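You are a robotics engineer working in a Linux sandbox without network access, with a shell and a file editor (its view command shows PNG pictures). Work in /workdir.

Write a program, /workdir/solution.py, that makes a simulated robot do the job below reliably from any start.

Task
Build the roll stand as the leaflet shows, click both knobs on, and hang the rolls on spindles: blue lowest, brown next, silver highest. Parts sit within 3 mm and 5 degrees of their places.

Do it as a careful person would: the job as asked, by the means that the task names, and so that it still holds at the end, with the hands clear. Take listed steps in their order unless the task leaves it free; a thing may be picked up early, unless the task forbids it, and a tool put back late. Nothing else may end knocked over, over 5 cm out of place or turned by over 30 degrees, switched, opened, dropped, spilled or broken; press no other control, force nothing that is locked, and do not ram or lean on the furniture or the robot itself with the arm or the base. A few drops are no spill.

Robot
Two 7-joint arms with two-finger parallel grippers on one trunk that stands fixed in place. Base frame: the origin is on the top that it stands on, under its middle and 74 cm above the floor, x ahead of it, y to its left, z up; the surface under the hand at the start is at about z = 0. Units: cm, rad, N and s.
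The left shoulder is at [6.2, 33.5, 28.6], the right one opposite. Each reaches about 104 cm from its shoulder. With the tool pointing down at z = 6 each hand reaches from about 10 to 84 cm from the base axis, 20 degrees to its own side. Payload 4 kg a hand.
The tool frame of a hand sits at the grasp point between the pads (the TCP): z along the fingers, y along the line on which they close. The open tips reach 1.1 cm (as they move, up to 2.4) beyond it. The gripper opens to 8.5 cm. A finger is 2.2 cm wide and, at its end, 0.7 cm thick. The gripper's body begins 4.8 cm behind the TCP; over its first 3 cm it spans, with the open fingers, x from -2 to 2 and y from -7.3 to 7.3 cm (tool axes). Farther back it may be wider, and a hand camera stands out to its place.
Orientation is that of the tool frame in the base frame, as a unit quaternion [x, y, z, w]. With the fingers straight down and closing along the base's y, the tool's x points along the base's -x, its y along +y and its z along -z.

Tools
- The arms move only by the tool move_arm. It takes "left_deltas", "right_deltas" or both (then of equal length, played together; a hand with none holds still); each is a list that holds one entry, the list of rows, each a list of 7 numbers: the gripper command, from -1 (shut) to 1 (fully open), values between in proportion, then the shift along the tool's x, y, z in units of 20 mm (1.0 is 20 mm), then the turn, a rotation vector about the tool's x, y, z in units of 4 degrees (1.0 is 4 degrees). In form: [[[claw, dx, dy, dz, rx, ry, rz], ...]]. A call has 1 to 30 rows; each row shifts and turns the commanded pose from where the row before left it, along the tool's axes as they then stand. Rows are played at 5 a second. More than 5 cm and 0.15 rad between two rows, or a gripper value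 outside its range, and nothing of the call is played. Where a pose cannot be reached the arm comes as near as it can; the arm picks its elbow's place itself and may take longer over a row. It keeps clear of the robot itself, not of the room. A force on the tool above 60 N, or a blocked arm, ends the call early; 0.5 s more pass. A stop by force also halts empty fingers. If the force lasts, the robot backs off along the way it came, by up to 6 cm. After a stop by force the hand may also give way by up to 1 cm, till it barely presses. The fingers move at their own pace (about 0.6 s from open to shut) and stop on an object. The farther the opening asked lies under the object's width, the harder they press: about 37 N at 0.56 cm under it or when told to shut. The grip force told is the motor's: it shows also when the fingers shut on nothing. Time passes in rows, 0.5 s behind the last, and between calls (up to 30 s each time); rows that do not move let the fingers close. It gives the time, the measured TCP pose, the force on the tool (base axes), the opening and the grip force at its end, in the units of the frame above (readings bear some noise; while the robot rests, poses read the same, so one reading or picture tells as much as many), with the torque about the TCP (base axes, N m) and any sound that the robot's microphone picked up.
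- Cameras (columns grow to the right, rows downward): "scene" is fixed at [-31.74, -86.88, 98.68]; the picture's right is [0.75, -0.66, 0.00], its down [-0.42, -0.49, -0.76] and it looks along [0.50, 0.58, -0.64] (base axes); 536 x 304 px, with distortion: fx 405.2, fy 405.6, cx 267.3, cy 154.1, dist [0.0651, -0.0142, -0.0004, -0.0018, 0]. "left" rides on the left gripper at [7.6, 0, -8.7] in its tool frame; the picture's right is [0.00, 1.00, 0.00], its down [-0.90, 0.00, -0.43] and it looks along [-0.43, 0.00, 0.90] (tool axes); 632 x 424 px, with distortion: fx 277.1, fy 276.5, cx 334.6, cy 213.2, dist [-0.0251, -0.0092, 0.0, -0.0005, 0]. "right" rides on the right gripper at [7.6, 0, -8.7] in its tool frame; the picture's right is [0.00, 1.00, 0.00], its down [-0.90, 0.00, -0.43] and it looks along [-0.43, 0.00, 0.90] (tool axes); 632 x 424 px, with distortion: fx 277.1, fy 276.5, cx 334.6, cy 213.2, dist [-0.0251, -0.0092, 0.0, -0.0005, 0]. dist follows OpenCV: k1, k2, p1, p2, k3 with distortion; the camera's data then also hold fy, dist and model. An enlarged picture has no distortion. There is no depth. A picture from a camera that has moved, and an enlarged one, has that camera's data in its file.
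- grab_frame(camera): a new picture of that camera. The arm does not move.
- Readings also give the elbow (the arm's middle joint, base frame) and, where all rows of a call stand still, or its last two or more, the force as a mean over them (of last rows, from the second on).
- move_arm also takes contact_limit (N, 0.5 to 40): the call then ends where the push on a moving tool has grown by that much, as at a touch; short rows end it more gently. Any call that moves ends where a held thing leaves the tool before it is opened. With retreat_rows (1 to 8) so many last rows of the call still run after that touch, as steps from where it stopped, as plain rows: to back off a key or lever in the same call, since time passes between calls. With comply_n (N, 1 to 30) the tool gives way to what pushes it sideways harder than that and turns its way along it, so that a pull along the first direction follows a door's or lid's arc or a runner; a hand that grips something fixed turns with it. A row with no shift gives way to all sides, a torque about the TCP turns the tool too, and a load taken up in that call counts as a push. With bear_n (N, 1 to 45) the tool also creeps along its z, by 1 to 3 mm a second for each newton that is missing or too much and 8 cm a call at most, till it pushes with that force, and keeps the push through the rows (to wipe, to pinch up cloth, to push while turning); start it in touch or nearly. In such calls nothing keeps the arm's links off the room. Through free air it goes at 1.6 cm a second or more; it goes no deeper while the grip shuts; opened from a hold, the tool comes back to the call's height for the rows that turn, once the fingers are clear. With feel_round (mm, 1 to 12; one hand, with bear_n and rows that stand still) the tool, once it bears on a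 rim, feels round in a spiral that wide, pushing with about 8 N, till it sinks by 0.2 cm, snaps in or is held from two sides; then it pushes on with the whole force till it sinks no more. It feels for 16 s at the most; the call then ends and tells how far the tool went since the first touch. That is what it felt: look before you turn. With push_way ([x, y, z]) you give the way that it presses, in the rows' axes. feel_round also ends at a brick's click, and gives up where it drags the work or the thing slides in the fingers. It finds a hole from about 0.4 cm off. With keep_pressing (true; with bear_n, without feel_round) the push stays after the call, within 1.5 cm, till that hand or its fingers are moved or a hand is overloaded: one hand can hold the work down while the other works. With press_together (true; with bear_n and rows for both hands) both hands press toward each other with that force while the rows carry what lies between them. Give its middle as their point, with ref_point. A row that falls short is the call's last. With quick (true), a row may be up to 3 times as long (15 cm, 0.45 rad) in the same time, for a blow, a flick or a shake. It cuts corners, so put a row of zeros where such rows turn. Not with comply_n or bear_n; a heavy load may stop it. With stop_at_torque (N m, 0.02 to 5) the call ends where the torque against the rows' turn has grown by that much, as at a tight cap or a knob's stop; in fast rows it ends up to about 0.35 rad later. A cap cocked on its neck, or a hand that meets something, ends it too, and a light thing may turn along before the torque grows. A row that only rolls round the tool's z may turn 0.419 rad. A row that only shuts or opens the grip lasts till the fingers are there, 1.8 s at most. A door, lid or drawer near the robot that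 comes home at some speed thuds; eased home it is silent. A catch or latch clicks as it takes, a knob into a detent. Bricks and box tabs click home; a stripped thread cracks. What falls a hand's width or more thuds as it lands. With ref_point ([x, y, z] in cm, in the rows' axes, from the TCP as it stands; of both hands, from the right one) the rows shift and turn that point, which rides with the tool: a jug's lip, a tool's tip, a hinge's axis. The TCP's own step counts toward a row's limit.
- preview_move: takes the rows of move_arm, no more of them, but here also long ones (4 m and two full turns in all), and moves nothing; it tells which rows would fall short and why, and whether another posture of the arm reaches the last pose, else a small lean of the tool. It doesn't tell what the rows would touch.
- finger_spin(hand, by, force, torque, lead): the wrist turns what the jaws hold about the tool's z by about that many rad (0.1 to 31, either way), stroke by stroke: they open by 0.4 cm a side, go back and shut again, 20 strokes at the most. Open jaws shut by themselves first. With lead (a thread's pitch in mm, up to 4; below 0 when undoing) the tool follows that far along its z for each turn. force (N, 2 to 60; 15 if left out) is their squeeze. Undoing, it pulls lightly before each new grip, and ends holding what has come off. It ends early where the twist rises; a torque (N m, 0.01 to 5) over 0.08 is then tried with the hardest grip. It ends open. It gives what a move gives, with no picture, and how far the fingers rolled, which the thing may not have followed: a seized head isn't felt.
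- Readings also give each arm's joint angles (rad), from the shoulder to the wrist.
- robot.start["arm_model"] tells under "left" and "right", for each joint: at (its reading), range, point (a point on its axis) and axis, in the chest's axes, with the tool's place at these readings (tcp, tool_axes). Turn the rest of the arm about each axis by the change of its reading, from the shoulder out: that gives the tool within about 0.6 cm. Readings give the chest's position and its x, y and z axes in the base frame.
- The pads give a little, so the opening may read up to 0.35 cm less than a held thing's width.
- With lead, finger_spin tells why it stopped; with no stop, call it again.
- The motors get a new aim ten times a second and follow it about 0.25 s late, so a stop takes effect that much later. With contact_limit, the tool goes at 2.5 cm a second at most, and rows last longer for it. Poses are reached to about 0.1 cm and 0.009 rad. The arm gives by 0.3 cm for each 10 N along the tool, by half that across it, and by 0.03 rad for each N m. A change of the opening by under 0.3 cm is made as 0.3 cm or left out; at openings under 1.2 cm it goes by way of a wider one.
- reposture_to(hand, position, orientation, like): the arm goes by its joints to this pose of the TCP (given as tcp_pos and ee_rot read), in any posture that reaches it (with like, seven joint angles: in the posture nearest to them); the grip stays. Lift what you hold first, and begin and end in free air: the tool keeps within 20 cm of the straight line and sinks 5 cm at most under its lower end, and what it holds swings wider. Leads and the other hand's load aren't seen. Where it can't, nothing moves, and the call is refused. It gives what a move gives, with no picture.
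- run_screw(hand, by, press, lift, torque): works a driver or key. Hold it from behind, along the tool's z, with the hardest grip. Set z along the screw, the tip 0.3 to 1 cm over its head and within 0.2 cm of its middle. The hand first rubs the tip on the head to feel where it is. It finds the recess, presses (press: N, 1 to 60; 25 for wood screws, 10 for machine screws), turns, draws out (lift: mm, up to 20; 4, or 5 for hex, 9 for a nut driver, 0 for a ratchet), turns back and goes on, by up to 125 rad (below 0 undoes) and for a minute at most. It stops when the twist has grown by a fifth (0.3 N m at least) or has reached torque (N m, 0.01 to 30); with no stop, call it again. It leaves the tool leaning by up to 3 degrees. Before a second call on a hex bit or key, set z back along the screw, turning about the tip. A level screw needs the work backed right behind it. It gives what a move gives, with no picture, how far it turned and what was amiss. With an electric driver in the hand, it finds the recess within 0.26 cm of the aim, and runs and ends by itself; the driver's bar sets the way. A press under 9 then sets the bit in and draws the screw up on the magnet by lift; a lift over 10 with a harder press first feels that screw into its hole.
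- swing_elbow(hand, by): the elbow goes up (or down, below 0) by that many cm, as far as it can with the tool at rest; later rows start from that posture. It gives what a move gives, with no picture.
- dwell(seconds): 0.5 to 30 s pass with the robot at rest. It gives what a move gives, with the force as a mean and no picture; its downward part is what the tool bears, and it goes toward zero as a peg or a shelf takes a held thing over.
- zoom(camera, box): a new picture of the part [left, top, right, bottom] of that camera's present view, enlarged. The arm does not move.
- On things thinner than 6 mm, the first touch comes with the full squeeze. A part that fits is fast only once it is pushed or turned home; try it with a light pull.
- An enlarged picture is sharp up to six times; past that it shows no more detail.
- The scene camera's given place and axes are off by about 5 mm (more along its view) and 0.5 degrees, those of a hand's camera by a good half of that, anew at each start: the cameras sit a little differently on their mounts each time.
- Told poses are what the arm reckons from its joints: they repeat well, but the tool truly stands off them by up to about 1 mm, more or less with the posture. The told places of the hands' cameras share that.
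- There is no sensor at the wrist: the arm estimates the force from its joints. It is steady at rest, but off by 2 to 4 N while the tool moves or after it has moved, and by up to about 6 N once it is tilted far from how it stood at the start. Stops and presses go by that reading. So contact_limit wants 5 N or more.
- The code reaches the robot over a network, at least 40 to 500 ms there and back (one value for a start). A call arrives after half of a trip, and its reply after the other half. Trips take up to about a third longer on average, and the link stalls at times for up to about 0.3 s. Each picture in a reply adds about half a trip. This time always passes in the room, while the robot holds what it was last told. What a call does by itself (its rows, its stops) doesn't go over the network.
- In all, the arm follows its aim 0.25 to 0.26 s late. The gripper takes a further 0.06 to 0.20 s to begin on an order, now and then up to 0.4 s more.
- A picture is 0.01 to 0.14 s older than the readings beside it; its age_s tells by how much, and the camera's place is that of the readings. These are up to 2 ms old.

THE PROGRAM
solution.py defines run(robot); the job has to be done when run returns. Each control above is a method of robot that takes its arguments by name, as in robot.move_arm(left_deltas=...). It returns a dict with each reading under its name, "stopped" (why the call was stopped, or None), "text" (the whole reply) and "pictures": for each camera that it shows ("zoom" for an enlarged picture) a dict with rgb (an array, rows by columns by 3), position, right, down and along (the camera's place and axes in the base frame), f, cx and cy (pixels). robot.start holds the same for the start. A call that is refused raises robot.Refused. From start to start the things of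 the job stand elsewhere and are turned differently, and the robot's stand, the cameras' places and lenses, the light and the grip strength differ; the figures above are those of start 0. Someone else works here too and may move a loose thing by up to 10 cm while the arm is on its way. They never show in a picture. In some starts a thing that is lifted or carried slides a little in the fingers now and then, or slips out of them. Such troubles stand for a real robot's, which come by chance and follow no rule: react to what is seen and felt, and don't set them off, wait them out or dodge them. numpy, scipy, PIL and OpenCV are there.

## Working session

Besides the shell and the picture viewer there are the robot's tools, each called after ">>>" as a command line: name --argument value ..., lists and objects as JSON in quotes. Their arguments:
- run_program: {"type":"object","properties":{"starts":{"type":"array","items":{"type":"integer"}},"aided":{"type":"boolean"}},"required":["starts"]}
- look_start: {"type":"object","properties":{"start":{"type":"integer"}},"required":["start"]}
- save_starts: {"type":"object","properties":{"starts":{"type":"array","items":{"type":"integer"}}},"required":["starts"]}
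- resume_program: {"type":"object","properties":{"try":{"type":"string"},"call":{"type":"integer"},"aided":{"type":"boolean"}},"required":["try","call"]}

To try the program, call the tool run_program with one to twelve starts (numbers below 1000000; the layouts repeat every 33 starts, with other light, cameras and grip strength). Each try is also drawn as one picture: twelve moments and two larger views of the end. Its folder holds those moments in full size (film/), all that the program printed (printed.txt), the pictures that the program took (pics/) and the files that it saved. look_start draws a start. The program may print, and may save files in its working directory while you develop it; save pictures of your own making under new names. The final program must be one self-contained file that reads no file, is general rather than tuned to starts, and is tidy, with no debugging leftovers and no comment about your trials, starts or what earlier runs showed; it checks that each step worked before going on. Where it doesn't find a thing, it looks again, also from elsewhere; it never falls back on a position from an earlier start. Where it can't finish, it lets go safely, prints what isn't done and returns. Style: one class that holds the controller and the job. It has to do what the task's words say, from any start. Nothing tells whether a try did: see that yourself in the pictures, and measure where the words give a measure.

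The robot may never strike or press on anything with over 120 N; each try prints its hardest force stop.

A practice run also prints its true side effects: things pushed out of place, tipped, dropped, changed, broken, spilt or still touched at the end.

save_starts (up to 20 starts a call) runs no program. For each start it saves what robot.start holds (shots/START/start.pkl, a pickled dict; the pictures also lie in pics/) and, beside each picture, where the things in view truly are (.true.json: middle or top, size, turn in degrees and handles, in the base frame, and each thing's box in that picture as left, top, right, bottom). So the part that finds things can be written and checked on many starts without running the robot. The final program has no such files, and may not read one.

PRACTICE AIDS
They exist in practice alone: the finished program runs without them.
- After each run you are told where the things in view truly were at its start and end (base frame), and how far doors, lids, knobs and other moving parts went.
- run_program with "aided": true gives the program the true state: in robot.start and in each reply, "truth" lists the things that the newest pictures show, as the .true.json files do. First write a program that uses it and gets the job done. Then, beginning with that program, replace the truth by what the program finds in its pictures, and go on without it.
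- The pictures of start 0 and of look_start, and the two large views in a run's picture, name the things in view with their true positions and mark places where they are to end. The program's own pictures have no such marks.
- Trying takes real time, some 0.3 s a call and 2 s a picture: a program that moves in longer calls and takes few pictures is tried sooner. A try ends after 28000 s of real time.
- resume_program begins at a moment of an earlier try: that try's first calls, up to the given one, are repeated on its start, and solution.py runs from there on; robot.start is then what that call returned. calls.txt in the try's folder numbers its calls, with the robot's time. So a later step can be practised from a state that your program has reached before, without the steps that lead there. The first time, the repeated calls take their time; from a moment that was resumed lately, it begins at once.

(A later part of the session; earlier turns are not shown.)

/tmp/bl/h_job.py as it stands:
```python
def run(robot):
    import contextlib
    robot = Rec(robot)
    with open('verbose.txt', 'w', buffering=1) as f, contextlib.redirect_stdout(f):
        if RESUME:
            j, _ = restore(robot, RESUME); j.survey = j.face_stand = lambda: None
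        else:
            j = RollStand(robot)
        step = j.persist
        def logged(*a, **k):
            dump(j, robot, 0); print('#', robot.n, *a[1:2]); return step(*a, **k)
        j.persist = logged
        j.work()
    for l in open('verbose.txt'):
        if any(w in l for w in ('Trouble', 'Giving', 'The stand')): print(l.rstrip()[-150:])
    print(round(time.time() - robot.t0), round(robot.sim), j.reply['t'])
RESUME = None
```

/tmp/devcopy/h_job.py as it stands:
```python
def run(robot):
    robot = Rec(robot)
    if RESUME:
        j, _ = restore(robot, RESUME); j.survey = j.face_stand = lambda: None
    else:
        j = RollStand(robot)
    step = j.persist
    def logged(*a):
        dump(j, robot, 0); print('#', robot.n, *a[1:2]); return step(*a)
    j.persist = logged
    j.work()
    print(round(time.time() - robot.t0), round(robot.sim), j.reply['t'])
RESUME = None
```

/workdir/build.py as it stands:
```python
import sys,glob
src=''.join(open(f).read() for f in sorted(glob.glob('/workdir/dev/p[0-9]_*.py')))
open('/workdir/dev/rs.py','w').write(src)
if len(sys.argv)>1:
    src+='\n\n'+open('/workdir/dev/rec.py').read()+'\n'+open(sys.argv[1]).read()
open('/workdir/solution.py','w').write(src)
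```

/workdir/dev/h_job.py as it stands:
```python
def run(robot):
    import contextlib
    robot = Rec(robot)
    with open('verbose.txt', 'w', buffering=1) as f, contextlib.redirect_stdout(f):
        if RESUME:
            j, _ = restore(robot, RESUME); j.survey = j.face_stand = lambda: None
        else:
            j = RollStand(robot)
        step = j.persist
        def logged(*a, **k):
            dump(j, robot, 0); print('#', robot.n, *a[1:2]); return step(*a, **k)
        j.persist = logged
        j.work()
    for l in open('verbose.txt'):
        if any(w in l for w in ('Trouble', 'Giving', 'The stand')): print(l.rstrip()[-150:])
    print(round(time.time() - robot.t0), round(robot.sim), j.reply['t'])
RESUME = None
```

```bash
cd /workdir; cat dev/p6_job.py
```

```text
    # ------------------------------------------------------------ building the stand

    def stand(self):
        """The base, flat on the bench, with all that is in its place, as one body."""
        base, built = self.parts["base"], [part for part in self.parts.values() if part.place is not None]
        base.pose = levelled(base.pose)
        for part in built:
            part.pose = base.pose @ part.place
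        return self.body([base] + built, (0.25, 0.25, 0.15, 0.15, 0.15, 0.6))

    def spare(self, kind):
        """The parts of a kind that are not in their places yet."""
        return [part for part in self.parts.values() if part.kind == kind and part.place is None]

    def goals(self, kind, place):
        """The poses in which to let go of a part for this place; a roll may sink the last bit by itself."""
        lifts = (0.3, 1.0, 1.7, 2.2, 2.5) if kind in SEATS else (0.0,)
        return [pose for lift in lifts for pose in twins(kind, shift(z=lift) @ self.parts["base"].pose @ place)]

    def take(self, parts, goals, hands=HANDS):
        """One of the parts, held for the goals by one of these hands: the one in hand already, a strayed one, or the easiest."""
        parts = list(filter(self.holder, parts)) or [part for part in parts if part.strayed] or parts
        part = parts[0]
        if not self.holder(part):
            plan = self.best_plan(parts, goals, hands)
            for hand in HANDS:
                if plan is None and self.holds[hand]:
                    self.set_down(hand)
                    raise Trouble(f"the {hand} hand is needed for the {part.kind}")
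            if (plan := plan or self.best_plan(parts, [], HANDS, makeshifts)) is None:
                self.drag_clear(part)
                raise Trouble(f"no hand could take the {part.name} where it lay")
            self.pick(plan)
            part = plan.part
        for last_chance in (False, False, True):
            hand = self.holder(part)
            if part.kind == "knob" or hand in hands and self.suits(hand, part, goals, self.present_hold(part)):
                return part
            if not last_chance:
                self.hand_over(part, goals)
        raise Trouble(f"neither hand gets a good hold on the {part.name}")

    @staticmethod
    def present_hold(part):
        return Record(**{**vars(part.hold), "pose": inverse(part.grip)})

    def best_plan(self, parts, goals, hands=HANDS, ways=holds):
        plans = [self.plan(part, goals, [hand for hand in hands if not self.holds[hand]], ways) for part in parts]
        return min(filter(None, plans), key=lambda plan: plan.cost, default=None)

    def face_stand(self):
        """The base is alike both ways round; chooses the way in which the arms can best do the rest."""
        base, parts, ways = self.parts["base"], self.parts, []
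        for pose in (base.pose, base.pose @ turn(Z, 180)):
            self.parts = {name: Record(**vars(part)) for name, part in parts.items()}
            self.parts["base"].pose, costs = pose, []
            for kind, places in PLACES.items():
                for part, place in zip(self.spare(kind), places):
                    plan = self.plan(part, self.goals(kind, place))
                    costs.append(plan.cost if plan else 8.0 if kind in ("panel", "knob") else 20.0)
                    part.pose = pose @ place
            ways.append((costs, pose))
        print("facing", *[np.round(costs, 1) for costs, _ in ways])  # DEV
        self.parts, (costs, base.pose) = parts, min(ways, key=lambda way: sum(way[0]))
        if costs[0] > costs[1]:
            self.steps[:2] = self.steps[1::-1]

    def aim(self, hand, part, place, offset):
        """Brings the part to this offset from its place on the stand; gives the tool's pose for the place itself."""
        base = self.parts["base"]
        for _ in range(3):
            last = base.pose
            views = self.sight(hand, bodies=[self.stand()])
            scores, seen = np.transpose([self.match(each, views) for each in self.stand().parts])
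            print("  stand %.2f" % (scores @ seen / (seen.sum() + 1e-6)))  # DEV
            if scores @ seen < 0.17 * (seen.sum() - 8) and not self.stand_checked:
                base.pose = last
                raise Trouble("the stand is not where it was")
            above = base.pose @ shift(*offset) @ place @ inverse(part.grip)
            off = gap(self.tool[hand], above)
            self.home_in(hand, above)
            if norm(off[:3]) < 0.3 and norm(off[3:]) < 1.0:
                break
        return base.pose @ place @ inverse(part.grip)

    def press(self, hand, force, **options):
        """Bears straight down with this force for a moment."""
        self.play(hand, [self.tool[hand]] * 3, bear_n=force, push_way=(-self.tool[hand][2, :3]).tolist(), **options)

    def misfit(self, part, place):
        """How far, at most, any point of the part lies from where it belongs."""
        goal = self.parts["base"].pose @ place
        points = part.shape.points if part.shape.solids[0].span else np.outer(part.shape.points[:, 0], X)
        return norm(moved(part.pose, points) - moved(goal, points)).max()

    def overview(self, hand):
        """A view of the whole stand, from its front if the arm can get there."""
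        base = self.parts["base"].pose
        return self.glance(hand, moved(base, 8 * Z), 28, 25, heading(base[:3, 1]) + np.array([0, 30, -30, 60, -60, 90, -90]))

    def amiss(self, parts, places, views):
        """Those of the parts that the views do not show in their places."""
        bodies = [self.stand()]
        for part, place in zip(parts, places):
            part.pose = self.parts["base"].pose @ place
            bodies.append(self.body([part], (0.15, 0.15, 0.3, 0.5, 0.5, 0.5)))
        for body in bodies:
            self.snap(body, views)
        self.fit(bodies, views)
        for part, place in zip(parts, places):  # DEV
            print("  confirm", part.name, round(self.match(part, views)[0], 2), round(self.misfit(part, place), 2), gap(place, inverse(self.parts["base"].pose) @ part.pose))  # DEV
        return [part for part, place in zip(parts, places)
                if self.match(part, views)[0] < 0.5 * SURE[part.kind] or self.misfit(part, place) > 0.6]

    def confirm(self, hand, parts, places, views):
        """Checks that the parts which were let go sit in their places, in doubt also from further off; gives their offsets."""
        if self.amiss(parts, places, views) and self.amiss(parts, places, self.overview(hand) or views):
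            for part in parts:
                part.lost = True
            raise Trouble(f"the {parts[0].name} does not sit in its place")
        offsets = np.array([(inverse(self.parts["base"].pose) @ part.pose - place)[:3, 3] for part, place in zip(parts, places)])
        for part, place in zip(parts, places):
            part.place, part.strayed = place, False
        self.stand()
        return offsets

    def bring(self, part, goals):
        """Takes the held part to just above the easiest of these poses; gives that in the stand's axes, and the tool's pose for it."""
        hand = self.holder(part)
        goal = easiest(self.deliveries(hand, part, goals, self.present_hold(part), self.joints[hand]))[1]
        if goal is None:
            self.set_down(hand)
            raise Trouble(f"the {part.name} cannot be put in as it was held")
        place = inverse(self.parts["base"].pose) @ goal
        self.go(hand, self.delivery(part.kind, goal @ inverse(part.grip)))
        return place, self.aim(hand, part, place, ENTRIES[part.kind][-1])

    def supply(self, kind, goals):
        """The parts to choose from.  If none can go straight there, a knob is moved first, and a panel comes from the other slot."""
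        parts = self.spare(kind)
        if kind == "knob":
            self.stand_up_knobs()
        if kind not in ("knob", "panel") or any(map(self.holder, parts)) or self.best_plan(parts, goals):
            return parts
        if kind == "knob":
            self.relay(parts[0], goals)
        elif not any(part.strayed for part in parts):
            return [self.parts["panel 1"], self.parts["panel 2"]]
        return parts

    def fit_on(self, kind, place):
        """Puts a part of the stand in its place."""
        part = self.take(self.supply(kind, self.goals(kind, place)), self.goals(kind, place))
        hand = self.holder(part)
        place, target = self.bring(part, self.goals(kind, place))
        if kind == "knob":
            self.click_on(hand, part, target)
        else:
            self.slot_in(hand, part, place, target)
        self.confirm(hand, [part], [place], [self.look(hand)])

    def slot_in(self, hand, part, place, target):
        """Lowers the part into its place and lets go; a tie bar that has both studs in its holes may sink the rest by itself."""
        self.lower(hand, target, 8)
        print("  lower", round(self.tool[hand][2, 3] - target[2, 3], 2), self.reply[hand + "_force"], bool(self.reply["stopped"]))  # DEV
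        for options in () if part.kind == "tie" else ({}, {"feel_round": 3}, {"feel_round": 4}):
            if self.tool[hand][2, 3] > target[2, 3] + 0.5:
                self.press(hand, 12 if options else 6, **options)
                print("  feel", options, gap(target, self.tool[hand]))  # DEV
        self.sight(hand, bodies=[self.stand()])
        print("  misfit", round(self.misfit(part, place), 2))  # DEV
        if self.misfit(part, place) > (1.5 if part.kind == "tie" else 0.75):
            raise Trouble(f"the {part.name} does not go in")
        self.release(hand)

    def detour(self, knob, goals, lying):
        """A plan for setting a knob down on the stand where it can be taken on to its stud: upright, or at first lying."""
        last, base = knob.pose, self.parts["base"].pose
        for spot in KNOB_SPOTS + [(0, STUD_Y, KNOB_LEVELS[3])] * (not lying and not self.spare("tie")):
            plan = self.plan(knob, [base @ shift(*spot) @ turn(Z, yaw) @ stance for yaw in range(0, 360, 30)
                                    for stance in ([turn(X, 0), turn(X, 180)] if lying else [ON_END])])
            if plan:
                knob.pose = plan.goal
                leads_on = self.detour(knob, goals, False) if lying else self.plan(knob, goals)
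                knob.pose = last
                if leads_on:
                    return plan
        return None

    def relay(self, knob, goals):
        """Brings a knob one step nearer to standing upright where a hand can take it to one of the goals."""
        plan = self.detour(knob, goals, False) or self.detour(knob, goals, True)
        if plan is None:
            self.drag_clear(knob)
            raise Trouble(f"no hand could take the {knob.name} where it lay")
        self.pick(plan)
        self.lower(plan.hand, self.bring(knob, twins("knob", plan.goal))[1], 8)
        self.release(plan.hand)
        self.examine(knob)

    def stand_up_knobs(self):
        """Turns the loose knobs upright."""
        goals = [goal for place in PLACES["knob"] for goal in self.goals("knob", place)]
        for knob in self.spare("knob"):
            if self.holder(knob) and not upright(knob.home):
                self.set_down(self.holder(knob))
            for _ in range(4):
                if not self.holder(knob) and not upright(knob.pose):
                    self.relay(knob, goals)

    def feel_for_stud(self, hand, target):
        """Touches down where the stud is likeliest to be until the bore goes over it; a near miss sinks a little into the bevel."""
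        odds, misfits, levels = -0.5 * norm(NEARBY / 0.16) ** 2, 0.0, []
        for _ in range(40):
            trial = shift(*NEARBY[np.argmax(odds - misfits)]) @ target
            self.home_in(hand, shift(z=1.6) @ trial)
            height = self.lower(hand, trial, 6, 0.0)
            print(f"  ({(self.tool[hand] - target)[:2, 3]} {height:.2f})", end="")  # DEV
            if height < 0.6:
                return shift(z=-height) @ self.tool[hand]
            away = norm(NEARBY - (self.tool[hand] - target)[:2, 3])
            odds += np.log(1 - 0.9 * np.exp(-(away / 0.1) ** 4))
            levels.append(height + 0.13 / (1 + (away / 0.19) ** 6))
            misfits = 0.5 * len(levels) * np.var(levels, 0) / 0.06 ** 2
        raise Trouble("the knob does not find its stud")

    def click_on(self, hand, knob, target):
        """Pushes the knob down its stud until it snaps, if need be with the finger tips on its top."""
        self.heard = ""
        seated = self.feel_for_stud(hand, target)
        self.lower(hand, seated, 30, 1.2)
        print("  push", gap(seated, self.tool[hand])[2], self.reply[hand + "_force"], self.heard)  # DEV
        top = moved(seated @ knob.grip, KNOB_HEIGHT / 2 * X)
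        self.release(hand)
        if "snap" not in self.heard:
            away = self.tool[hand]
            pressing = shift(*top - moved(away, tip_depth(0) * Z)) @ away
            self.fingers(hand, 0)
            self.move(hand, shift(z=2) @ pressing)
            self.lower(hand, pressing, 38, 1.3)
            print("  press", gap(pressing, self.tool[hand])[2], self.reply[hand + "_force"], self.heard)  # DEV
            self.play(hand, line([self.tool[hand], shift(z=2) @ pressing, away], 1.5))
            self.fingers(hand, knob.shape.width + RELEASE)
        if "snap" not in self.heard:
            knob.lost = True
            raise Trouble("the knob did not click")

    # ------------------------------------------------------------ hanging the rolls

    def carrying_way(self, roll, place, tool, joints):
        """Where to let go of the held roll, and poses that lead there from this pose and posture with it kept level; or None."""
        hand, hold, goals = self.holder(roll), self.present_hold(roll), self.goals(roll.kind, place)
        load = moved(roll.grip, np.vstack([SHAPES[kind].points[::12] for kind in ("spindle", roll.kind)]))
        obstacles = self.obstacles(hand, alone=True)
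        choices = [choice for side in (1, -1) for choice in
                   self.deliveries(hand, roll, [goal for goal in goals if side * goal[:3, 0] @ goals[0][:3, 0] > 0], hold, joints)]
        for _, goal, _ in sorted(choices, key=lambda choice: choice[0]):
            stops = self.delivery(roll.kind, goal @ hold.pose)
            for way in level_ways(tool @ roll.grip, stops[0] @ roll.grip):
                way = [pose @ hold.pose for pose in way]
                if self.hand_room(way, hold.opening, obstacles, load, 1.0) >= 1.0 and self.passable(hand, joints, way + stops[1:], obstacles):
                    return goal, way + stops[1:]
        return None

    def thread(self, roll, spindle, place):
        """Pushes the spindle through the roll until both ends stand out alike, and leaves it lying there."""
        hand, other, ways = self.holder(spindle), self.holder(roll), []
        for spin, flip in itertools.product((0, 45, 80), (0, 180)):
            stops = [turn(Z, flip) @ turn(X, -spin) @ shift(*at) @ inverse(spindle.grip) for at in (ASIDE, ALONGSIDE, ASIDE, BEFORE, (0, 0, 0))]
            ways.append(Record(cost=spin / 30, stops=stops + [stops[-1] @ shift(z=-7)], opening=spindle.hold.width + RELEASE))
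        self.meet(roll, ways, lambda tool, posture: (self.carrying_way(roll, place, tool, posture) or (None, None))[1])

        def tool_at(*offset):
            axis = roll.pose[:3, 0] * np.sign(roll.pose[:3, 0] @ spindle.pose[:3, 0])
            return frame(axis, spindle.pose[:3, 1], roll.pose[:3, 3]) @ shift(*offset) @ inverse(spindle.grip)

        self.move(hand, tool_at(*ALONGSIDE))
        for _ in range(2):
            views = self.sight(other, hand)
        self.move(hand, tool_at(*ASIDE), tool_at(*BEFORE))
        self.home_in(hand, tool_at(*BEFORE))
        before = self.match(roll, [self.look(other)])[0]
        if before < 0.6 * SURE[roll.kind]:
            raise Trouble(f"the {roll.name} roll has shifted in the fingers")
        stopped = self.play(hand, line([self.tool[hand], tool_at(*BEGUN)], 0.5), contact_limit=7)
        after = self.match(roll, [self.look(other)])[0]
        print("  begun", round(before, 2), round(after, 2), stopped)  # DEV
        if stopped or after < 0.8 * before or self.play(hand, line([self.tool[hand], tool_at(0, 0, 0)], 1.0), contact_limit=8):
            self.move(hand, tool_at(*BEFORE), step=1.0)
            raise Trouble("the spindle does not go into the roll")
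        self.sight(other, hand)
        print("  thread", gap(tool_at(0, 0, 0) @ spindle.grip, spindle.pose), self.reply[hand + "_force"])  # DEV
        short = roll.pose[:3, 0] @ (roll.pose[:3, 3] - spindle.pose[:3, 3])
        if abs(short) > 0.15:
            self.move(hand, shift(*short * roll.pose[:3, 0]) @ self.tool[hand])
        self.release(hand)
        self.holds[other].append(spindle)
        spindle.grip = spindle.taken = roll.taken = roll.grip
        spindle.pose = roll.pose
        self.look(hand)  # DEV

    def effort(self, hand, roll, place):
        """How hard it is for this hand to take and hang the roll, and for the other to take a spindle."""
        plans = self.best_plan([roll], self.goals(roll.kind, place), [hand]), self.best_plan(self.spare("spindle"), [], [OTHER[hand]])
        return sum(plan.cost if plan else 50.0 for plan in plans)

    def roll_hand(self, roll, place):
        """The hand that is to hang the roll."""
        for hand in HANDS:
            if self.holds[hand]:
                return hand if self.holds[hand][0] is roll else OTHER[hand]
        return min(HANDS, key=lambda hand: self.effort(hand, roll, place))

    def hang(self, kind, place):
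        """Puts a spindle through a roll, and lays it in its notches."""
        roll = self.parts[kind]
        hand = self.roll_hand(roll, place)
        if not self.inside(roll) and any(spindle.strayed for spindle in self.spare("spindle")):
            self.take(self.spare("spindle"), [], [OTHER[hand]])
        self.take([roll], self.goals(kind, place), [hand])
        if not any(abs((inverse(roll.pose) @ spindle.pose)[0, 3]) < 0.3 for spindle in self.inside(roll)):
            self.thread(roll, self.take(self.spare("spindle"), [], [OTHER[hand]]), place)
        spindle, grip = self.holds[hand][1], roll.grip
        found = self.carrying_way(roll, place, self.tool[hand], self.joints[hand])
        if found is None:
            raise Trouble(f"no level way for the {kind} roll")
        goal, stops = found
        goal = inverse(self.parts["base"].pose) @ goal
        print("  hang", np.round(angle(stops[-1][:3, 2], -Z)), round(goal[2, 3] - place[2, 3], 1), self.reply["t"])  # DEV
        self.make_way(hand, self.follow(hand, self.joints[hand], line(stops, 3.0))[::-4])
        self.move(hand, *stops[1:-3], step=2.5)
        target = self.aim(hand, roll, goal, ENTRIES[kind][-1])
        if norm(gap(grip, roll.grip)[3:]) > 8:
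            raise Trouble(f"the {kind} roll has swung round in the fingers, and its spindle may have slid")
        height = self.lower(hand, target, 7, 0.0)
        self.sight(hand, bodies=[self.stand()])
        print("  lower", round(height, 2), self.reply[hand + "_force"], bool(self.reply["stopped"]), round(self.misfit(roll, goal), 2))  # DEV
        if self.misfit(roll, goal) > 0.9:
            raise Trouble(f"the {kind} roll's spindle does not go into its notches")
        self.release(hand)
        place = frame(goal[:3, 0], goal[:3, 1], place[:3, 3])
        self.centre(hand, [roll, spindle], [place, shift(z=SAG) @ place])

    def centre(self, hand, parts, places):
        """Checks a roll and its spindle on the stand, and slides them along the notches while they are off the middle."""
        for last_look in (False, False, True):
            off = self.confirm(hand, parts, places, [self.look(hand)] + self.overview(hand))[:, 0]
            if last_look or abs(off).max() < 0.27 or abs(off.mean()) < 0.17 or not (plan := self.plan(parts[1], [])):
                return
            hand = plan.hand
            self.seize(plan)
            back = -(off.mean() + np.copysign(SPRING, off.mean())) * self.parts["base"].pose[:3, 0]
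            self.play(hand, line([self.tool[hand], shift(*back) @ self.tool[hand]], 0.1), contact_limit=8)
            self.release(hand)

    # ------------------------------------------------------------ the job

    def remaining(self):
        """The steps that are not done yet, in the leaflet's order."""
        filled = [part.place[:3, 3] for part in self.parts.values() if part.place is not None]
        return [(kind, place) for kind, place in self.steps if not any(norm(at - place[:3, 3]) < 0.1 for at in filled)]

    def recover(self, afresh):
        """Takes the hands out of the work, and finds out where things are now; to start afresh it sets down what they hold."""
        for hand in HANDS:
            self.withdraw(hand)
        for hand in HANDS:
            if self.holds[hand] and not self.holds[OTHER[hand]]:
                self.show(hand)
        self.find_stand()
        for part in sorted(self.parts.values(), key=lambda part: part.kind == "spindle"):
            if part.lost:
                self.find_again(part)
        for hand in HANDS:
            if afresh and self.holds[hand]:
                self.set_down(hand)

    def persist(self, step, *arguments, tries=12, recovery=True):
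        """Does one step, and after a trouble tries it again; tells whether it worked."""
        self.stand_checked = False
        for attempt in range(tries):
            try:
                if attempt and recovery:
                    self.recover(afresh=attempt % 3 == 0)
                step(*arguments)
                return True
            except Trouble as trouble:
                print(f"Trouble: {trouble}.")
        return False

    def leave(self):
        """Sets down what the hands still hold, and takes them clear."""
        for hand in HANDS:
            try:
                self.withdraw(hand)
                if self.holds[hand]:
                    self.set_down(hand)
            except Trouble as trouble:
                print(f"Trouble: {trouble}.")

    def work(self):
        try:
            if not self.persist(self.survey, tries=2, recovery=False):
                raise Trouble("not all parts could be found")
            self.persist(self.stand_up_knobs)
            self.face_stand()
            for _ in range(len(self.steps) + 2):
                for kind, place in self.remaining()[:1]:
                    if not self.persist(self.hang if kind in SEATS else self.fit_on, kind, place):
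                        raise Trouble(f"the {kind} could not be put in its place")
            if self.remaining():
                raise Trouble("the panels cannot both be brought to their slots")
            print("The stand is built and the three rolls hang on it.")
        except Trouble as trouble:
            print(f"Giving up: {trouble}. Not in place: {', '.join(kind for kind, _ in self.remaining())}.")
        self.leave()
```

```bash
sleep 560; cat /tmp/bl/b1.txt /tmp/bl/b2.txt | cut -c1-400
```

```text
4 OK t=432 rep=4 cpu=334 | paL1.8 paL2.3 raR0.4 tiR0.4 knR6.5 knR6.4 siL4.5 spR2.1 brL2.0 spR2.1 blL4.9 spR2.2 | ['70.0 0.3', '45.0 0.3', '20.0 2.5'] ['0 15 90', '0 15 90', '0 15 90']
6 OK t=412 rep=3 cpu=325 | paL1.4 paR1.3 paL0.7 raL0.6 tiR0.8 knL0.9 knL0.8 siL5.8 spR2.1 brL2.2 spR1.8 blL6.7 spR2.2 | ['54.0 0.3', '45.0 0.3', '20.0 2.5'] ['0 15 90', '0 15 90', '0 25 90']
17 OK t=428 rep=0 cpu=228 | knL11.1 knL11.0 paL1.9 paL1.4 raL0.7 tiL0.4 knL0.8 knL3.2 siL4.7 spR1.8 brL2.0 spR1.9 blL4.1 spR2.3 | ['54.0 0.3', '45.0 0.3', '20.0 2.5'] ['0 15 90', '0 15 90', '0 25 90']
23 OK t=406 rep=2 cpu=185 | paL1.7 paL1.1 raR0.7 tiR0.8 knL0.8 knL1.2 siR11.5 spL5.5 brL2.1 spR2.0 blL4.5 spR1.9 | ['45.0 0.3', '45.0 0.3', '20.0 2.5'] ['15 30 -50', '0 15 90', '0 15 90']
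3 OK t=444 rep=5 cpu=302 | paL2.0 paL1.5 raR0.6 tiR0.5 knR1.1 knR6.5 siR5.0 spL1.9 brL1.9 spR2.1 blL4.6 spR2.3 | ['54.0 0.3', '45.0 0.3', '20.0 2.5'] ['0 15 -90', '0 15 90', '0 15 90']
12 OK t=394 rep=1 cpu=264 | paL1.7 paL1.2 raR0.5 tiR0.4 knL0.9 knR1.1 siL6.4 spR1.9 brL2.1 spR1.9 blL4.2 spR1.9 | ['63.0 0.3', '45.0 0.3', '20.0 2.5'] ['15 15 90', '0 15 90', '0 15 90']
18 OK t=440 rep=3 cpu=241 | paL2.0 paL1.5 raR0.5 tiR0.6 knL1.0 knR6.3 siR5.0 spL2.0 brL2.2 spR2.1 blL6.9 spR2.2 | ['62.0 0.3', '45.0 0.3', '27.0 2.5'] ['0 15 -90', '0 15 90', '30 21 130']
28 TROUBLE the left hand did not get there (joint limit) t=20 rep=0 cpu=34 | knL7.8 | [] []
```

```bash
cd /workdir; python3 build.py dev/h_job.py; tail -20 solution.py | head -5; cd /tmp/bl; (OMP_NUM_THREADS=1 nohup python3 t_fall.py both,spindle 1 9 20 25 > f1.txt 2>&1 &)
```

```text
                rise = t['foot_top_z'][1] - t['foot_top_z'][0] - t['size'][1]
                print('    T', p.kind, p.pose[:3, 3] - t['centre'], 'rise %.2f est %.2f' % (rise, p.pose[2, 0] * t['size'][0]))

def run(robot):
    import contextlib
```

>>> run_program --starts '[226,204,213,224]'

```text
start 226: the program ran to its end; ended at 811 s after 426 calls; force stops 0; side effects: none; picture: runs/027_start226/film.png
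truly, at the start (base frame, cm): roll stand base middle [29.7, 22.8, 1.0], turned -102.0 degrees; stepped end panel middle [44.5, 55.0, 8.9], turned -90.0 degrees; stepped end panel middle [49.2, 55.0, 8.9], turned -90.0 degrees; roll spindle middle [27.8, -11.3, 2.6], turned -87.0 degrees; small freezer bag roll middle [32.0, 55.0, 3.8], turned -90.0 degrees; roll spindle middle [32.6, -11.1, 2.6], turned -87.0 degrees; small parchment roll middle [39.3, 55.0, 3.9], turned -90.0 degrees; roll spindle middle [37.4, -10.8, 2.6], turned -87.0 degrees; small foil roll middle [14.4, 51.9, 1.7], turned -97.0 degrees; notched rail middle [47.9, -10.3, 2.5], turned -87.0 degrees; tie bar middle [42.7, -10.5, 2.3], turned -87.0 degrees; stud knob middle [21.5, 4.8, 1.0], turned 1.0 degrees; stud knob middle [6.2, -11.3, 1.1], turned 141.0 degrees; grey draining board middle [35.1, -10.9, 1.2], turned -87.0 degrees; grey draining board middle [36.0, 55.0, 1.8], turned -90.0 degrees; roll stand leaflet middle [62.8, 22.5, 13.3], turned -89.0 degrees
truly, at the end (base frame, cm): roll stand base middle [29.7, 22.8, 1.0], turned -102.0 degrees; stepped end panel middle [32.1, 33.8, 8.9], turned 168.0 degrees; stepped end panel middle [27.4, 11.7, 8.9], turned 168.0 degrees; roll spindle middle [35.1, 21.6, 6.3], turned -102.0 degrees; small freezer bag roll middle [35.0, 21.8, 5.7], turned -102.0 degrees; roll spindle middle [29.7, 22.6, 8.3], turned -102.0 degrees; small parchment roll middle [29.7, 22.8, 7.7], turned -101.0 degrees; roll spindle middle [24.3, 23.8, 10.3], turned -102.0 degrees; small foil roll middle [24.3, 24.0, 9.7], turned -101.0 degrees; notched rail middle [38.8, 20.8, 4.7], turned -102.0 degrees; tie bar middle [20.6, 24.7, 15.1], turned -102.0 degrees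; stud knob middle [18.2, 13.7, 16.6], turned -35.0 degrees; stud knob middle [22.9, 35.7, 16.6], turned 122.0 degrees; roll stand leaflet middle [62.8, 22.5, 13.3], turned -89.0 degrees; grey draining board middle [35.1, -10.9, 1.2], turned -87.0 degrees; grey draining board middle [36.0, 55.0, 1.8], turned -90.0 degrees
Trouble: the left hand met something on its way to the silver.
The stand is built and the three rolls hang on it.
2105 1825 811.3

start 204: the program ran to its end; ended at 1199 s after 558 calls; force stops 0; side effects: none; picture: runs/027_start204/film.png
truly, at the start (base frame, cm): roll stand base middle [28.6, 21.6, 1.0], turned -6.0 degrees; stepped end panel middle [43.9, 56.7, 8.9], turned -90.0 degrees; stepped end panel middle [48.6, 56.7, 8.9], turned -90.0 degrees; roll spindle middle [28.7, -12.0, 2.6], turned -90.0 degrees; small freezer bag roll middle [31.6, 48.3, 3.7], turned -88.0 degrees; roll spindle middle [33.5, -12.0, 2.6], turned -90.0 degrees; small parchment roll middle [38.7, 56.6, 3.9], turned -90.0 degrees; roll spindle middle [38.3, -12.0, 2.6], turned -90.0 degrees; small foil roll middle [14.6, 47.4, 1.7], turned 101.0 degrees; notched rail middle [48.8, -12.0, 2.5], turned -90.0 degrees; tie bar middle [43.6, -12.0, 2.3], turned -90.0 degrees; stud knob middle [15.2, -14.5, 1.1], turned -178.0 degrees; stud knob middle [7.4, -17.1, 1.1], turned -9.0 degrees; grey draining board middle [36.0, -12.0, 1.2], turned -90.0 degrees; grey draining board middle [35.4, 56.6, 1.8], turned -90.0 degrees; roll stand leaflet middle [63.0, 20.8, 13.3], turned -90.0 degrees
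truly, at the end (base frame, cm): roll stand base middle [28.6, 21.6, 1.0], turned -6.0 degrees; stepped end panel middle [17.4, 22.9, 8.9], turned -96.0 degrees; stepped end panel middle [39.9, 20.3, 8.9], turned -97.0 degrees; roll spindle middle [29.3, 27.0, 6.3], turned -7.0 degrees; small freezer bag roll middle [29.4, 27.1, 5.7], turned 173.0 degrees; roll spindle middle [28.6, 21.6, 8.3], turned -7.0 degrees; small parchment roll middle [28.5, 21.4, 7.7], turned -7.0 degrees; roll spindle middle [27.8, 16.1, 10.3], turned 173.0 degrees; small foil roll middle [27.9, 16.2, 9.7], turned -7.0 degrees; notched rail middle [29.6, 30.7, 4.7], turned 174.0 degrees; tie bar middle [27.5, 12.3, 15.1], turned -7.0 degrees; stud knob middle [38.8, 10.9, 16.6], turned -156.0 degrees; stud knob middle [16.3, 13.6, 16.6], turned -16.0 degrees; grey draining board middle [36.0, -12.0, 1.2], turned -90.0 degrees; roll stand leaflet middle [63.0, 20.8, 13.3], turned -90.0 degrees; grey draining board middle [35.4, 56.6, 1.8], turned -90.0 degrees
Trouble: the panel 1 does not go in.
Trouble: the tie does not go in.
Trouble: the tie does not go in.
Trouble: the tie does not go in.
  (0.33 5.16 23.1)Trouble: the left hand has no proper hold on the blue (5.16).
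  (0.33 4.44 13.6)Trouble: the left hand has no proper hold on the blue (4.44).
The stand is built and the three rolls hang on it.
3153 2775 1198.9

start 213: the program ran to its end; ended at 962 s after 479 calls; force stops 0; side effects: none; picture: runs/027_start213/film.png
truly, at the start (base frame, cm): roll stand base middle [38.2, 9.8, 1.0], turned -92.0 degrees; stepped end panel middle [40.0, 41.8, 8.9], turned -89.0 degrees; stepped end panel middle [44.7, 41.9, 8.9], turned -89.0 degrees; roll spindle middle [27.7, -26.0, 2.6], turned -91.0 degrees; small freezer bag roll middle [15.7, 54.9, 3.0], turned 16.0 degrees; roll spindle middle [32.5, -26.0, 2.6], turned -91.0 degrees; small parchment roll middle [34.8, 41.7, 3.9], turned -89.0 degrees; roll spindle middle [37.3, -26.1, 2.6], turned -91.0 degrees; small foil roll middle [19.5, 28.6, 3.0], turned 83.0 degrees; notched rail middle [47.8, -26.3, 2.5], turned -91.0 degrees; tie bar middle [42.6, -26.2, 2.3], turned -91.0 degrees; stud knob middle [20.6, -22.8, 2.1], turned -124.0 degrees; stud knob middle [14.1, -16.2, 1.1], turned -123.0 degrees; grey draining board middle [35.0, -26.1, 1.2], turned -91.0 degrees; roll stand leaflet middle [61.5, 12.9, 13.3], turned -91.0 degrees; grey draining board middle [31.5, 41.7, 1.8], turned -89.0 degrees
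truly, at the end (base frame, cm): roll stand base middle [38.2, 9.8, 1.0], turned -92.0 degrees; stepped end panel middle [37.8, -1.5, 8.9], turned -2.0 degrees; stepped end panel middle [38.4, 21.1, 8.9], turned -2.0 degrees; roll spindle middle [32.7, 10.0, 6.3], turned 88.0 degrees; small freezer bag roll middle [32.7, 10.1, 5.7], turned 88.0 degrees; roll spindle middle [38.2, 10.0, 8.3], turned 89.0 degrees; small parchment roll middle [38.3, 9.7, 7.7], turned 89.0 degrees; roll spindle middle [43.6, 9.5, 10.3], turned 88.0 degrees; small foil roll middle [43.5, 9.8, 9.7], turned -92.0 degrees; notched rail middle [29.0, 10.1, 4.7], turned -91.0 degrees; tie bar middle [47.5, 9.6, 15.1], turned 89.0 degrees; stud knob middle [47.8, 20.9, 16.6], turned -125.0 degrees; stud knob middle [47.2, -1.8, 16.6], turned -125.0 degrees; roll stand leaflet middle [61.5, 12.9, 13.3], turned -91.0 degrees; grey draining board middle [31.5, 41.7, 1.8], turned -89.0 degrees
Trouble: the panel 2 slipped out of the left hand.
Trouble: the panel 2 slipped out of the left hand.
Trouble: the silver roll's spindle does not go into its notches.
The stand is built and the three rolls hang on it.
2550 2261 962.1

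start 224: the program ran to its end; ended at 1059 s after 498 calls; force stops 0; side effects: none; picture: runs/027_start224/film.png
truly, at the start (base frame, cm): roll stand base middle [28.4, 23.2, 1.0], turned -178.0 degrees; stepped end panel middle [41.2, 60.4, 8.9], turned -82.0 degrees; stepped end panel middle [45.8, 61.1, 8.9], turned -82.0 degrees; roll spindle middle [28.7, -12.0, 2.6], turned -90.0 degrees; small freezer bag roll middle [28.8, 58.6, 3.8], turned -82.0 degrees; roll spindle middle [33.5, -12.0, 2.6], turned -90.0 degrees; small parchment roll middle [36.1, 59.7, 3.9], turned -82.0 degrees; roll spindle middle [38.3, -12.0, 2.6], turned -90.0 degrees; small foil roll middle [12.2, 48.3, 2.3], turned -130.0 degrees; notched rail middle [48.8, -12.0, 2.5], turned -90.0 degrees; tie bar middle [43.6, -12.0, 2.3], turned -90.0 degrees; stud knob middle [18.9, 2.9, 1.0], turned 104.0 degrees; stud knob middle [12.2, 1.4, 1.1], turned -166.0 degrees; grey draining board middle [36.0, -12.0, 1.2], turned -90.0 degrees; grey draining board middle [32.8, 59.2, 1.8], turned -82.0 degrees; roll stand leaflet middle [62.5, 21.5, 13.3], turned -90.0 degrees
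truly, at the end (base frame, cm): roll stand base middle [28.4, 23.2, 1.0], turned -178.0 degrees; stepped end panel middle [17.1, 22.9, 8.9], turned -88.0 degrees; stepped end panel middle [39.6, 23.6, 8.9], turned -88.0 degrees; roll spindle middle [28.2, 28.7, 6.3], turned 2.0 degrees; small freezer bag roll middle [28.1, 28.8, 5.7], turned 2.0 degrees; roll spindle middle [28.5, 23.2, 8.3], turned 2.0 degrees; small parchment roll middle [28.5, 23.0, 7.7], turned 2.0 degrees; roll spindle middle [28.5, 17.7, 10.3], turned 2.0 degrees; small foil roll middle [28.5, 17.8, 9.7], turned 2.0 degrees; notched rail middle [28.0, 32.4, 4.7], turned -178.0 degrees; tie bar middle [28.6, 13.9, 15.1], turned 2.0 degrees; stud knob middle [40.0, 14.2, 16.6], turned -159.0 degrees; stud knob middle [17.4, 13.5, 16.6], turned -166.0 degrees; roll stand leaflet middle [62.5, 21.5, 13.3], turned -90.0 degrees; grey draining board middle [36.0, -12.0, 1.2], turned -90.0 degrees; grey draining board middle [32.8, 59.2, 1.8], turned -82.0 degrees
Trouble: the tie does not go in.
The stand is built and the three rolls hang on it.
2697 2413 1058.6
```

```bash
cd /workdir; ls runs/027_start204 | head -40; cat /tmp/bl/f1.txt | cut -c1-300; grep -v '^  hand' runs/027_start204/verbose.txt | cut -c1-220 | head -150
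```

```text
calls.txt
ck_0.pkl
ck_142.pkl
ck_168.pkl
ck_261.pkl
ck_298.pkl
ck_326.pkl
ck_389.pkl
ck_43.pkl
ck_449.pkl
ck_66.pkl
ck_91.pkl
film
film.png
log.pkl
pics
printed.txt
solution.py
verbose.txt
both 1 OK t=104 cpu=33 | AT [ 20. -29. 2.] -52 ; brown left 5.26 0.0 ; meet [34. 16. 25.] 0 26 -90 ; meet [34. 16. 25.] 0 25 90 ; hang 8.0 2.5 87
both 9 OK t=99 cpu=16 | AT [52. 34. 2.] -42 ; brown left 2.25 0.0 ; meet [34. 16. 25.] 0 26 -90 ; meet [34. 16. 25.] 0 25 90 ; hang 45.0 0.3 77
both 20 OK t=90 cpu=26 | AT [16. 34. 2.] -110 ; brown left 5.67 0.0 ; meet [34. 16. 25.] 3 25 90 ; meet [34. 16. 25.] 0 25 90 ; hang 20.0 1.7 71
both 25 OK t=118 cpu=12 | AT [39. 4. 2.] -178 ; brown right 2.22 0.0 ; meet [ 34. -16. 25.] 0 25 -90 ; meet [ 34. -16. 25.] 0 25 -90 ; hang 45.0 0.3 93
spindle 1 OK t=81 cpu=45 | AT [ 20. -29. 1.] -52 ; spindle right 3.95 0.0 ; brown left 4.19 13 ; meet [34. 16. 25.] 0 25 90 ; hang 8.0 2.5 65
spindle 9 OK t=114 cpu=14 | AT [52. 34. 1.] -42 ; spindle left 5.08 0.0 ; meet [34. 16. 25.] 0 26 -90 ; brown left 1.93 54 ; meet [34. 16. 25.] 0 25 90 ; hang 45.0 0.3 92
spindle 20 OK t=73 cpu=34 | AT [51. 9. 1.] -94 ; spindle right 3.77 0.0 ; brown left 3.38 12 ; meet [34. 16. 25.] 0 25 90 ; hang 20.0 2.2 55
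spindle 25 OK t=128 cpu=18 | AT [15. 30. 1.] 101 ; spindle right 7.06 0.0 ; meet [ 34. -16. 25.] 0 25 -90 ; meet [34. 6. 25.] 25 26 -90 ; brown left 1.96 69 ; meet [34. 16. 25.] 0 25 90 ; hang 45.0 0.3 106
# 0
base 0.55 [28.6 21.8 -0.6]
tie 0.69 [ 43.7 -11.9   2.3]
rail 0.65 [ 49.  -11.9   2.5]
spindle 1 0.47 [ 38.4 -12.    2.5]
spindle 2 0.47 [ 33.6 -12.    2.5]
spindle 3 0.46 [ 28.8 -12.    2.5]
blue 0.63 [31.6 48.4  3.7]
brown 0.63 [38.7 56.7  4. ]
panel 1 0.42 [48.6 56.8  2. ]
panel 2 0.4 [43.9 56.7  2. ]
left tray 0.32 [35.3 56.7 -0.1]
right tray 0.48 [ 36.1 -12.   -0. ]
knob 1 0.64 [  7.5 -17.1   1.2]
knob 2 0.64 [ 15.3 -14.5   1.2]
silver 0.42 [14.6 47.4  1.9]
leaflet 2 [53.18 20.99  0.  ]
 examine silver 2 [0.41] [14.55 47.47  1.53] [-0.19  0.98 -0.02]
 examine blue 2 [0.71] [31.52 48.36  3.54] [-0.04  0.99  0.09]
 examine brown 2 [0.66] [38.67 56.63  3.7 ] [-0.01  1.   -0.01]
 examine knob 1 2 [0.51 0.35 0.31 0.31 0.3  0.3  0.34 0.33 0.31 0.3  0.28 0.28 0.26 0.3 ] [  7.41 -17.03   1.32] [ 0.   -0.01  1.  ]
  bore 0.95 1.15  bore 0.95 1.10 examine knob 2 2 [0.53 0.31 0.33 0.28 0.31 0.3  0.31 0.31 0.32 0.3  0.24 0.24 0.22 0.3 ] [ 15.26 -14.42   1.19] [-0.   -0.01  1.  ]
  bore 0.95 1.17  bore 0.95 1.03# 43
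facing [1.3 8.  0.9 0.5 1.1 1.  6.3 2.4 6.9] [8.  1.5 0.5 0.9 2.1 1.1 6.3 2.4 7. ]
# 43 panel
panel left 1.32 96.4
 pick panel 2 left [ 0.04 -0.05 -0.01 -0.12  0.16 -0.11] 0.41 76
  stand 0.51
  stand 0.50
  lower 0.08 [-0.4, 1.0, 3.2] True
  misfit 0.12
  confirm panel 2 0.31 0.11 [ 0.05  0.03  0.06  0.04  0.06 -0.15]
# 66 panel
panel right 1.55 166.8
 pick panel 2 right [ 0.13 -0.05  0.03 -0.06  0.2   0.13] 0.39 74
  stand 0.50
  stand 0.52
  lower 1.04 [1.0, -0.4, 2.0] True
  feel {} [ 0.04  0.03 -1.04 -0.22  0.03 -0.11]
  feel {'feel_round': 3} [-0.02 -0.25 -0.07 -1.2  -0.24  0.05]
  misfit 0.37
  confirm panel 2 0.38 0.12 [-0.04 -0.06  0.06 -0.11 -0.   -0.23]
# 91 panel
panel left 0.71 217.7
 pick panel 1 left [ 0.07 -0.04 -0.02 -0.14  0.04 -0.  ] 0.43 76
  stand 0.44
  stand 0.46
  lower 1.06 [0.2, 0.6, 1.2] True
  feel {} [ 0.04  0.08 -1.06  0.52  0.1  -0.29]
  feel {'feel_round': 3} [-0.13  0.22 -0.49  0.3   0.52 -0.45]
  misfit 1.12
Trouble: the panel 1 does not go in.
stand 0.49 [-0.16  0.06  0.07 -0.09  0.12  0.29]
  stand 0.46
  stand 0.50
  lower 1.04 [-0.4, -0.4, 2.8] True
  feel {} [ 0.02  0.06 -1.04 -0.11  0.09  0.22]
  feel {'feel_round': 3} [ 0.03 -0.09 -0.02 -0.02  0.33 -0.26]
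  misfit 0.1
  confirm panel 1 0.32 0.15 [ 0.06 -0.06  0.06 -0.42  0.13 -0.15]
# 142 rail
rail left 0.58 323.0
 pick rail left [ 0.12  0.22 -0.02  0.05  0.03 -0.15] 0.61 53
  stand 0.43
  stand 0.42
  lower -0.0 [1.7, 0.3, 2.0] True
  misfit 0.28
  confirm rail 0.68 0.4 [ 0.05 -0.39  0.01 -0.09  0.25  0.02]
# 168 tie
tie right 0.61 359.2
 pick tie right [ 0.05  0.02 -0.05  0.01  0.21 -0.12] 0.71 59
  stand 0.36
  stand 0.37
  lower 0.55 [-0.4, -0.1, 1.7] True
  misfit 1.89
Trouble: the tie does not go in.
stand 0.37 [ 0.1   0.21  0.01  0.13 -0.04 -0.18]
  stand 0.38
  stand 0.36
  lower 0.51 [-0.7, -0.6, 0.2] True
  misfit 1.73
Trouble: the tie does not go in.
stand 0.39 [ 0.07  0.21  0.05  0.2  -0.01 -0.12]
  stand 0.37
  stand 0.36
  lower 2.06 [0.3, -1.6, 0.8] True
  misfit 2.07
Trouble: the tie does not go in.
stand 0.38 [ 0.12  0.21  0.03  0.11  0.15 -0.26]
tie right 0.71 498.5
 pick tie right [-0.15  0.09  0.01  0.01  0.19 -0.13] 0.74 59
  stand 0.32
  stand 0.37
  lower -0.08 [-0.1, -0.6, 5.4] False
  misfit 0.31
  confirm tie 0.69 0.18 [ 0.01  0.04 -0.15  0.13 -0.03 -0.19]
# 261 knob
knob left 1.04 531.0
 pick knob 2 left [-0.04  0.03  0.05 -0.19 -0.12 -0.  ] 0.48 13
  bore 0.82 0.60  hand [ 0.03 -0.   -0.   -1.74  0.  ] 0.35 [ 0.08  0.09  0.06 -0.06 -0.16] 0.47
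  stand 0.43
  stand 0.44
  ([ 0.01 -0.02] 1.17)  ([-0.02  0.03] 1.18)  ([-0.05 -0.02] 1.15)  ([-0.05 -0.22] 0.11)  push 0.33321033792764965 [-0.1, 2.2, 19.9] snap
  confirm knob 2 0.49 0.29 [ 0.29  0.03  0.05  0.43 -0.18 -0.02]
# 298 knob
knob left 0.99 597.0
 pick knob 1 left [-0.03  0.1  -0.   -0.35 -0.06  0.01] 0.5 13
  bore 0.83 0.75  hand [ 0.   -0.   -0.08 -2.07 -0.  ] 0.32 [-0.   -0.06  0.06  0.24  0.23] 0.41
  stand 0.38
  stand 0.37
  ([ 0.08 -0.04] 1.22)  ([ 0.   -0.11] 0.18)  push 0.35555947986989267 [-1.6, 1.7, 23.9] snap
  confirm knob 1 0.49 0.24 [0.2  0.11 0.08 0.08 0.2  0.09]
# 326 silver
silver left 6.31 638.0
 pick silver left [ 0.08 -0.03  0.25 -0.   -0.8  -0.22] 0.39 54
  (0.33 3.36 6.0)  (0.43 3.36 8.6)  (0.53 3.36 10.6)  hand [ 0.02 -0.02  0.09  0.16 -0.08] 0.50
spindle right 1.95 687.2
 pick spindle 1 right [-0.03  0.02 -0.05 -0.    0.    0.1 ] 0.44 33
  meet [34. 16. 25.] 15 15 90
  begun 0.44 0.44 None
  thread [-0.08 -0.08  0.29  0.    0.2  -0.37] [-0.3, -0.3, -1.7]
  hang 55.0 0.3 752.7
  stand 0.38
  stand 0.39
  lower 0.12 [0.5, -1.1, 0.4] False 0.33
  confirm silver 0.36 0.12 [ 0.02  0.02  0.06 -0.13  0.28 -0.22]
  confirm spindle 1 0.24 0.26 [-0.1  -0.11  0.06 -0.13  0.51  0.14]
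# 389 brown
brown left 2.18 778.6
 pick brown left [ 0.14 -0.01  0.19 -0.   -0.22 -0.04] 0.74 50
  (0.33 4.16 5.7)  (0.43 4.16 6.8)  (0.53 4.16 8.1)  (0.63 4.12 12.9)  hand [-0.    0.03  0.08  0.36 -0.02] 0.74
spindle right 1.73 815.0
 pick spindle 2 right [-0.04 -0.02 -0.03 -0.    0.06  0.01] 0.46 33
  meet [34. 16. 25.] 0 16 90
  begun 0.59 0.6 None
  thread [ 0.01 -0.11  0.1  -0.    0.31  0.16] [-0.3, 0.3, -0.2]
  hang 45.0 0.3 875.5
  stand 0.34
  stand 0.31
  lower -0.01 [0.8, -0.8, -0.1] False 0.11
  confirm brown 0.44 0.25 [ 0.07  0.14 -0.04  0.33 -0.78 -0.1 ]
  confirm spindle 2 0.35 0.14 [ 0.03  0.11  0.04  0.33 -0.27 -0.12]
# 449 blue
blue left 6.68 900.5
 pick blue left [-0.04 -0.    0.21  0.   -0.15 -0.16] 0.68 50
  (0.33 5.16 23.1)Trouble: the left hand has no proper hold on the blue (5.16).
stand 0.24 [ 0.01  0.04  0.03 -0.23 -0.12 -0.22]
blue 0.68 [31.7 48.3  3.6]
 examine blue 2 [0.71] [31.72 48.34  3.52] [-0.04  1.    0.09]
blue left 7.33 977.7
```

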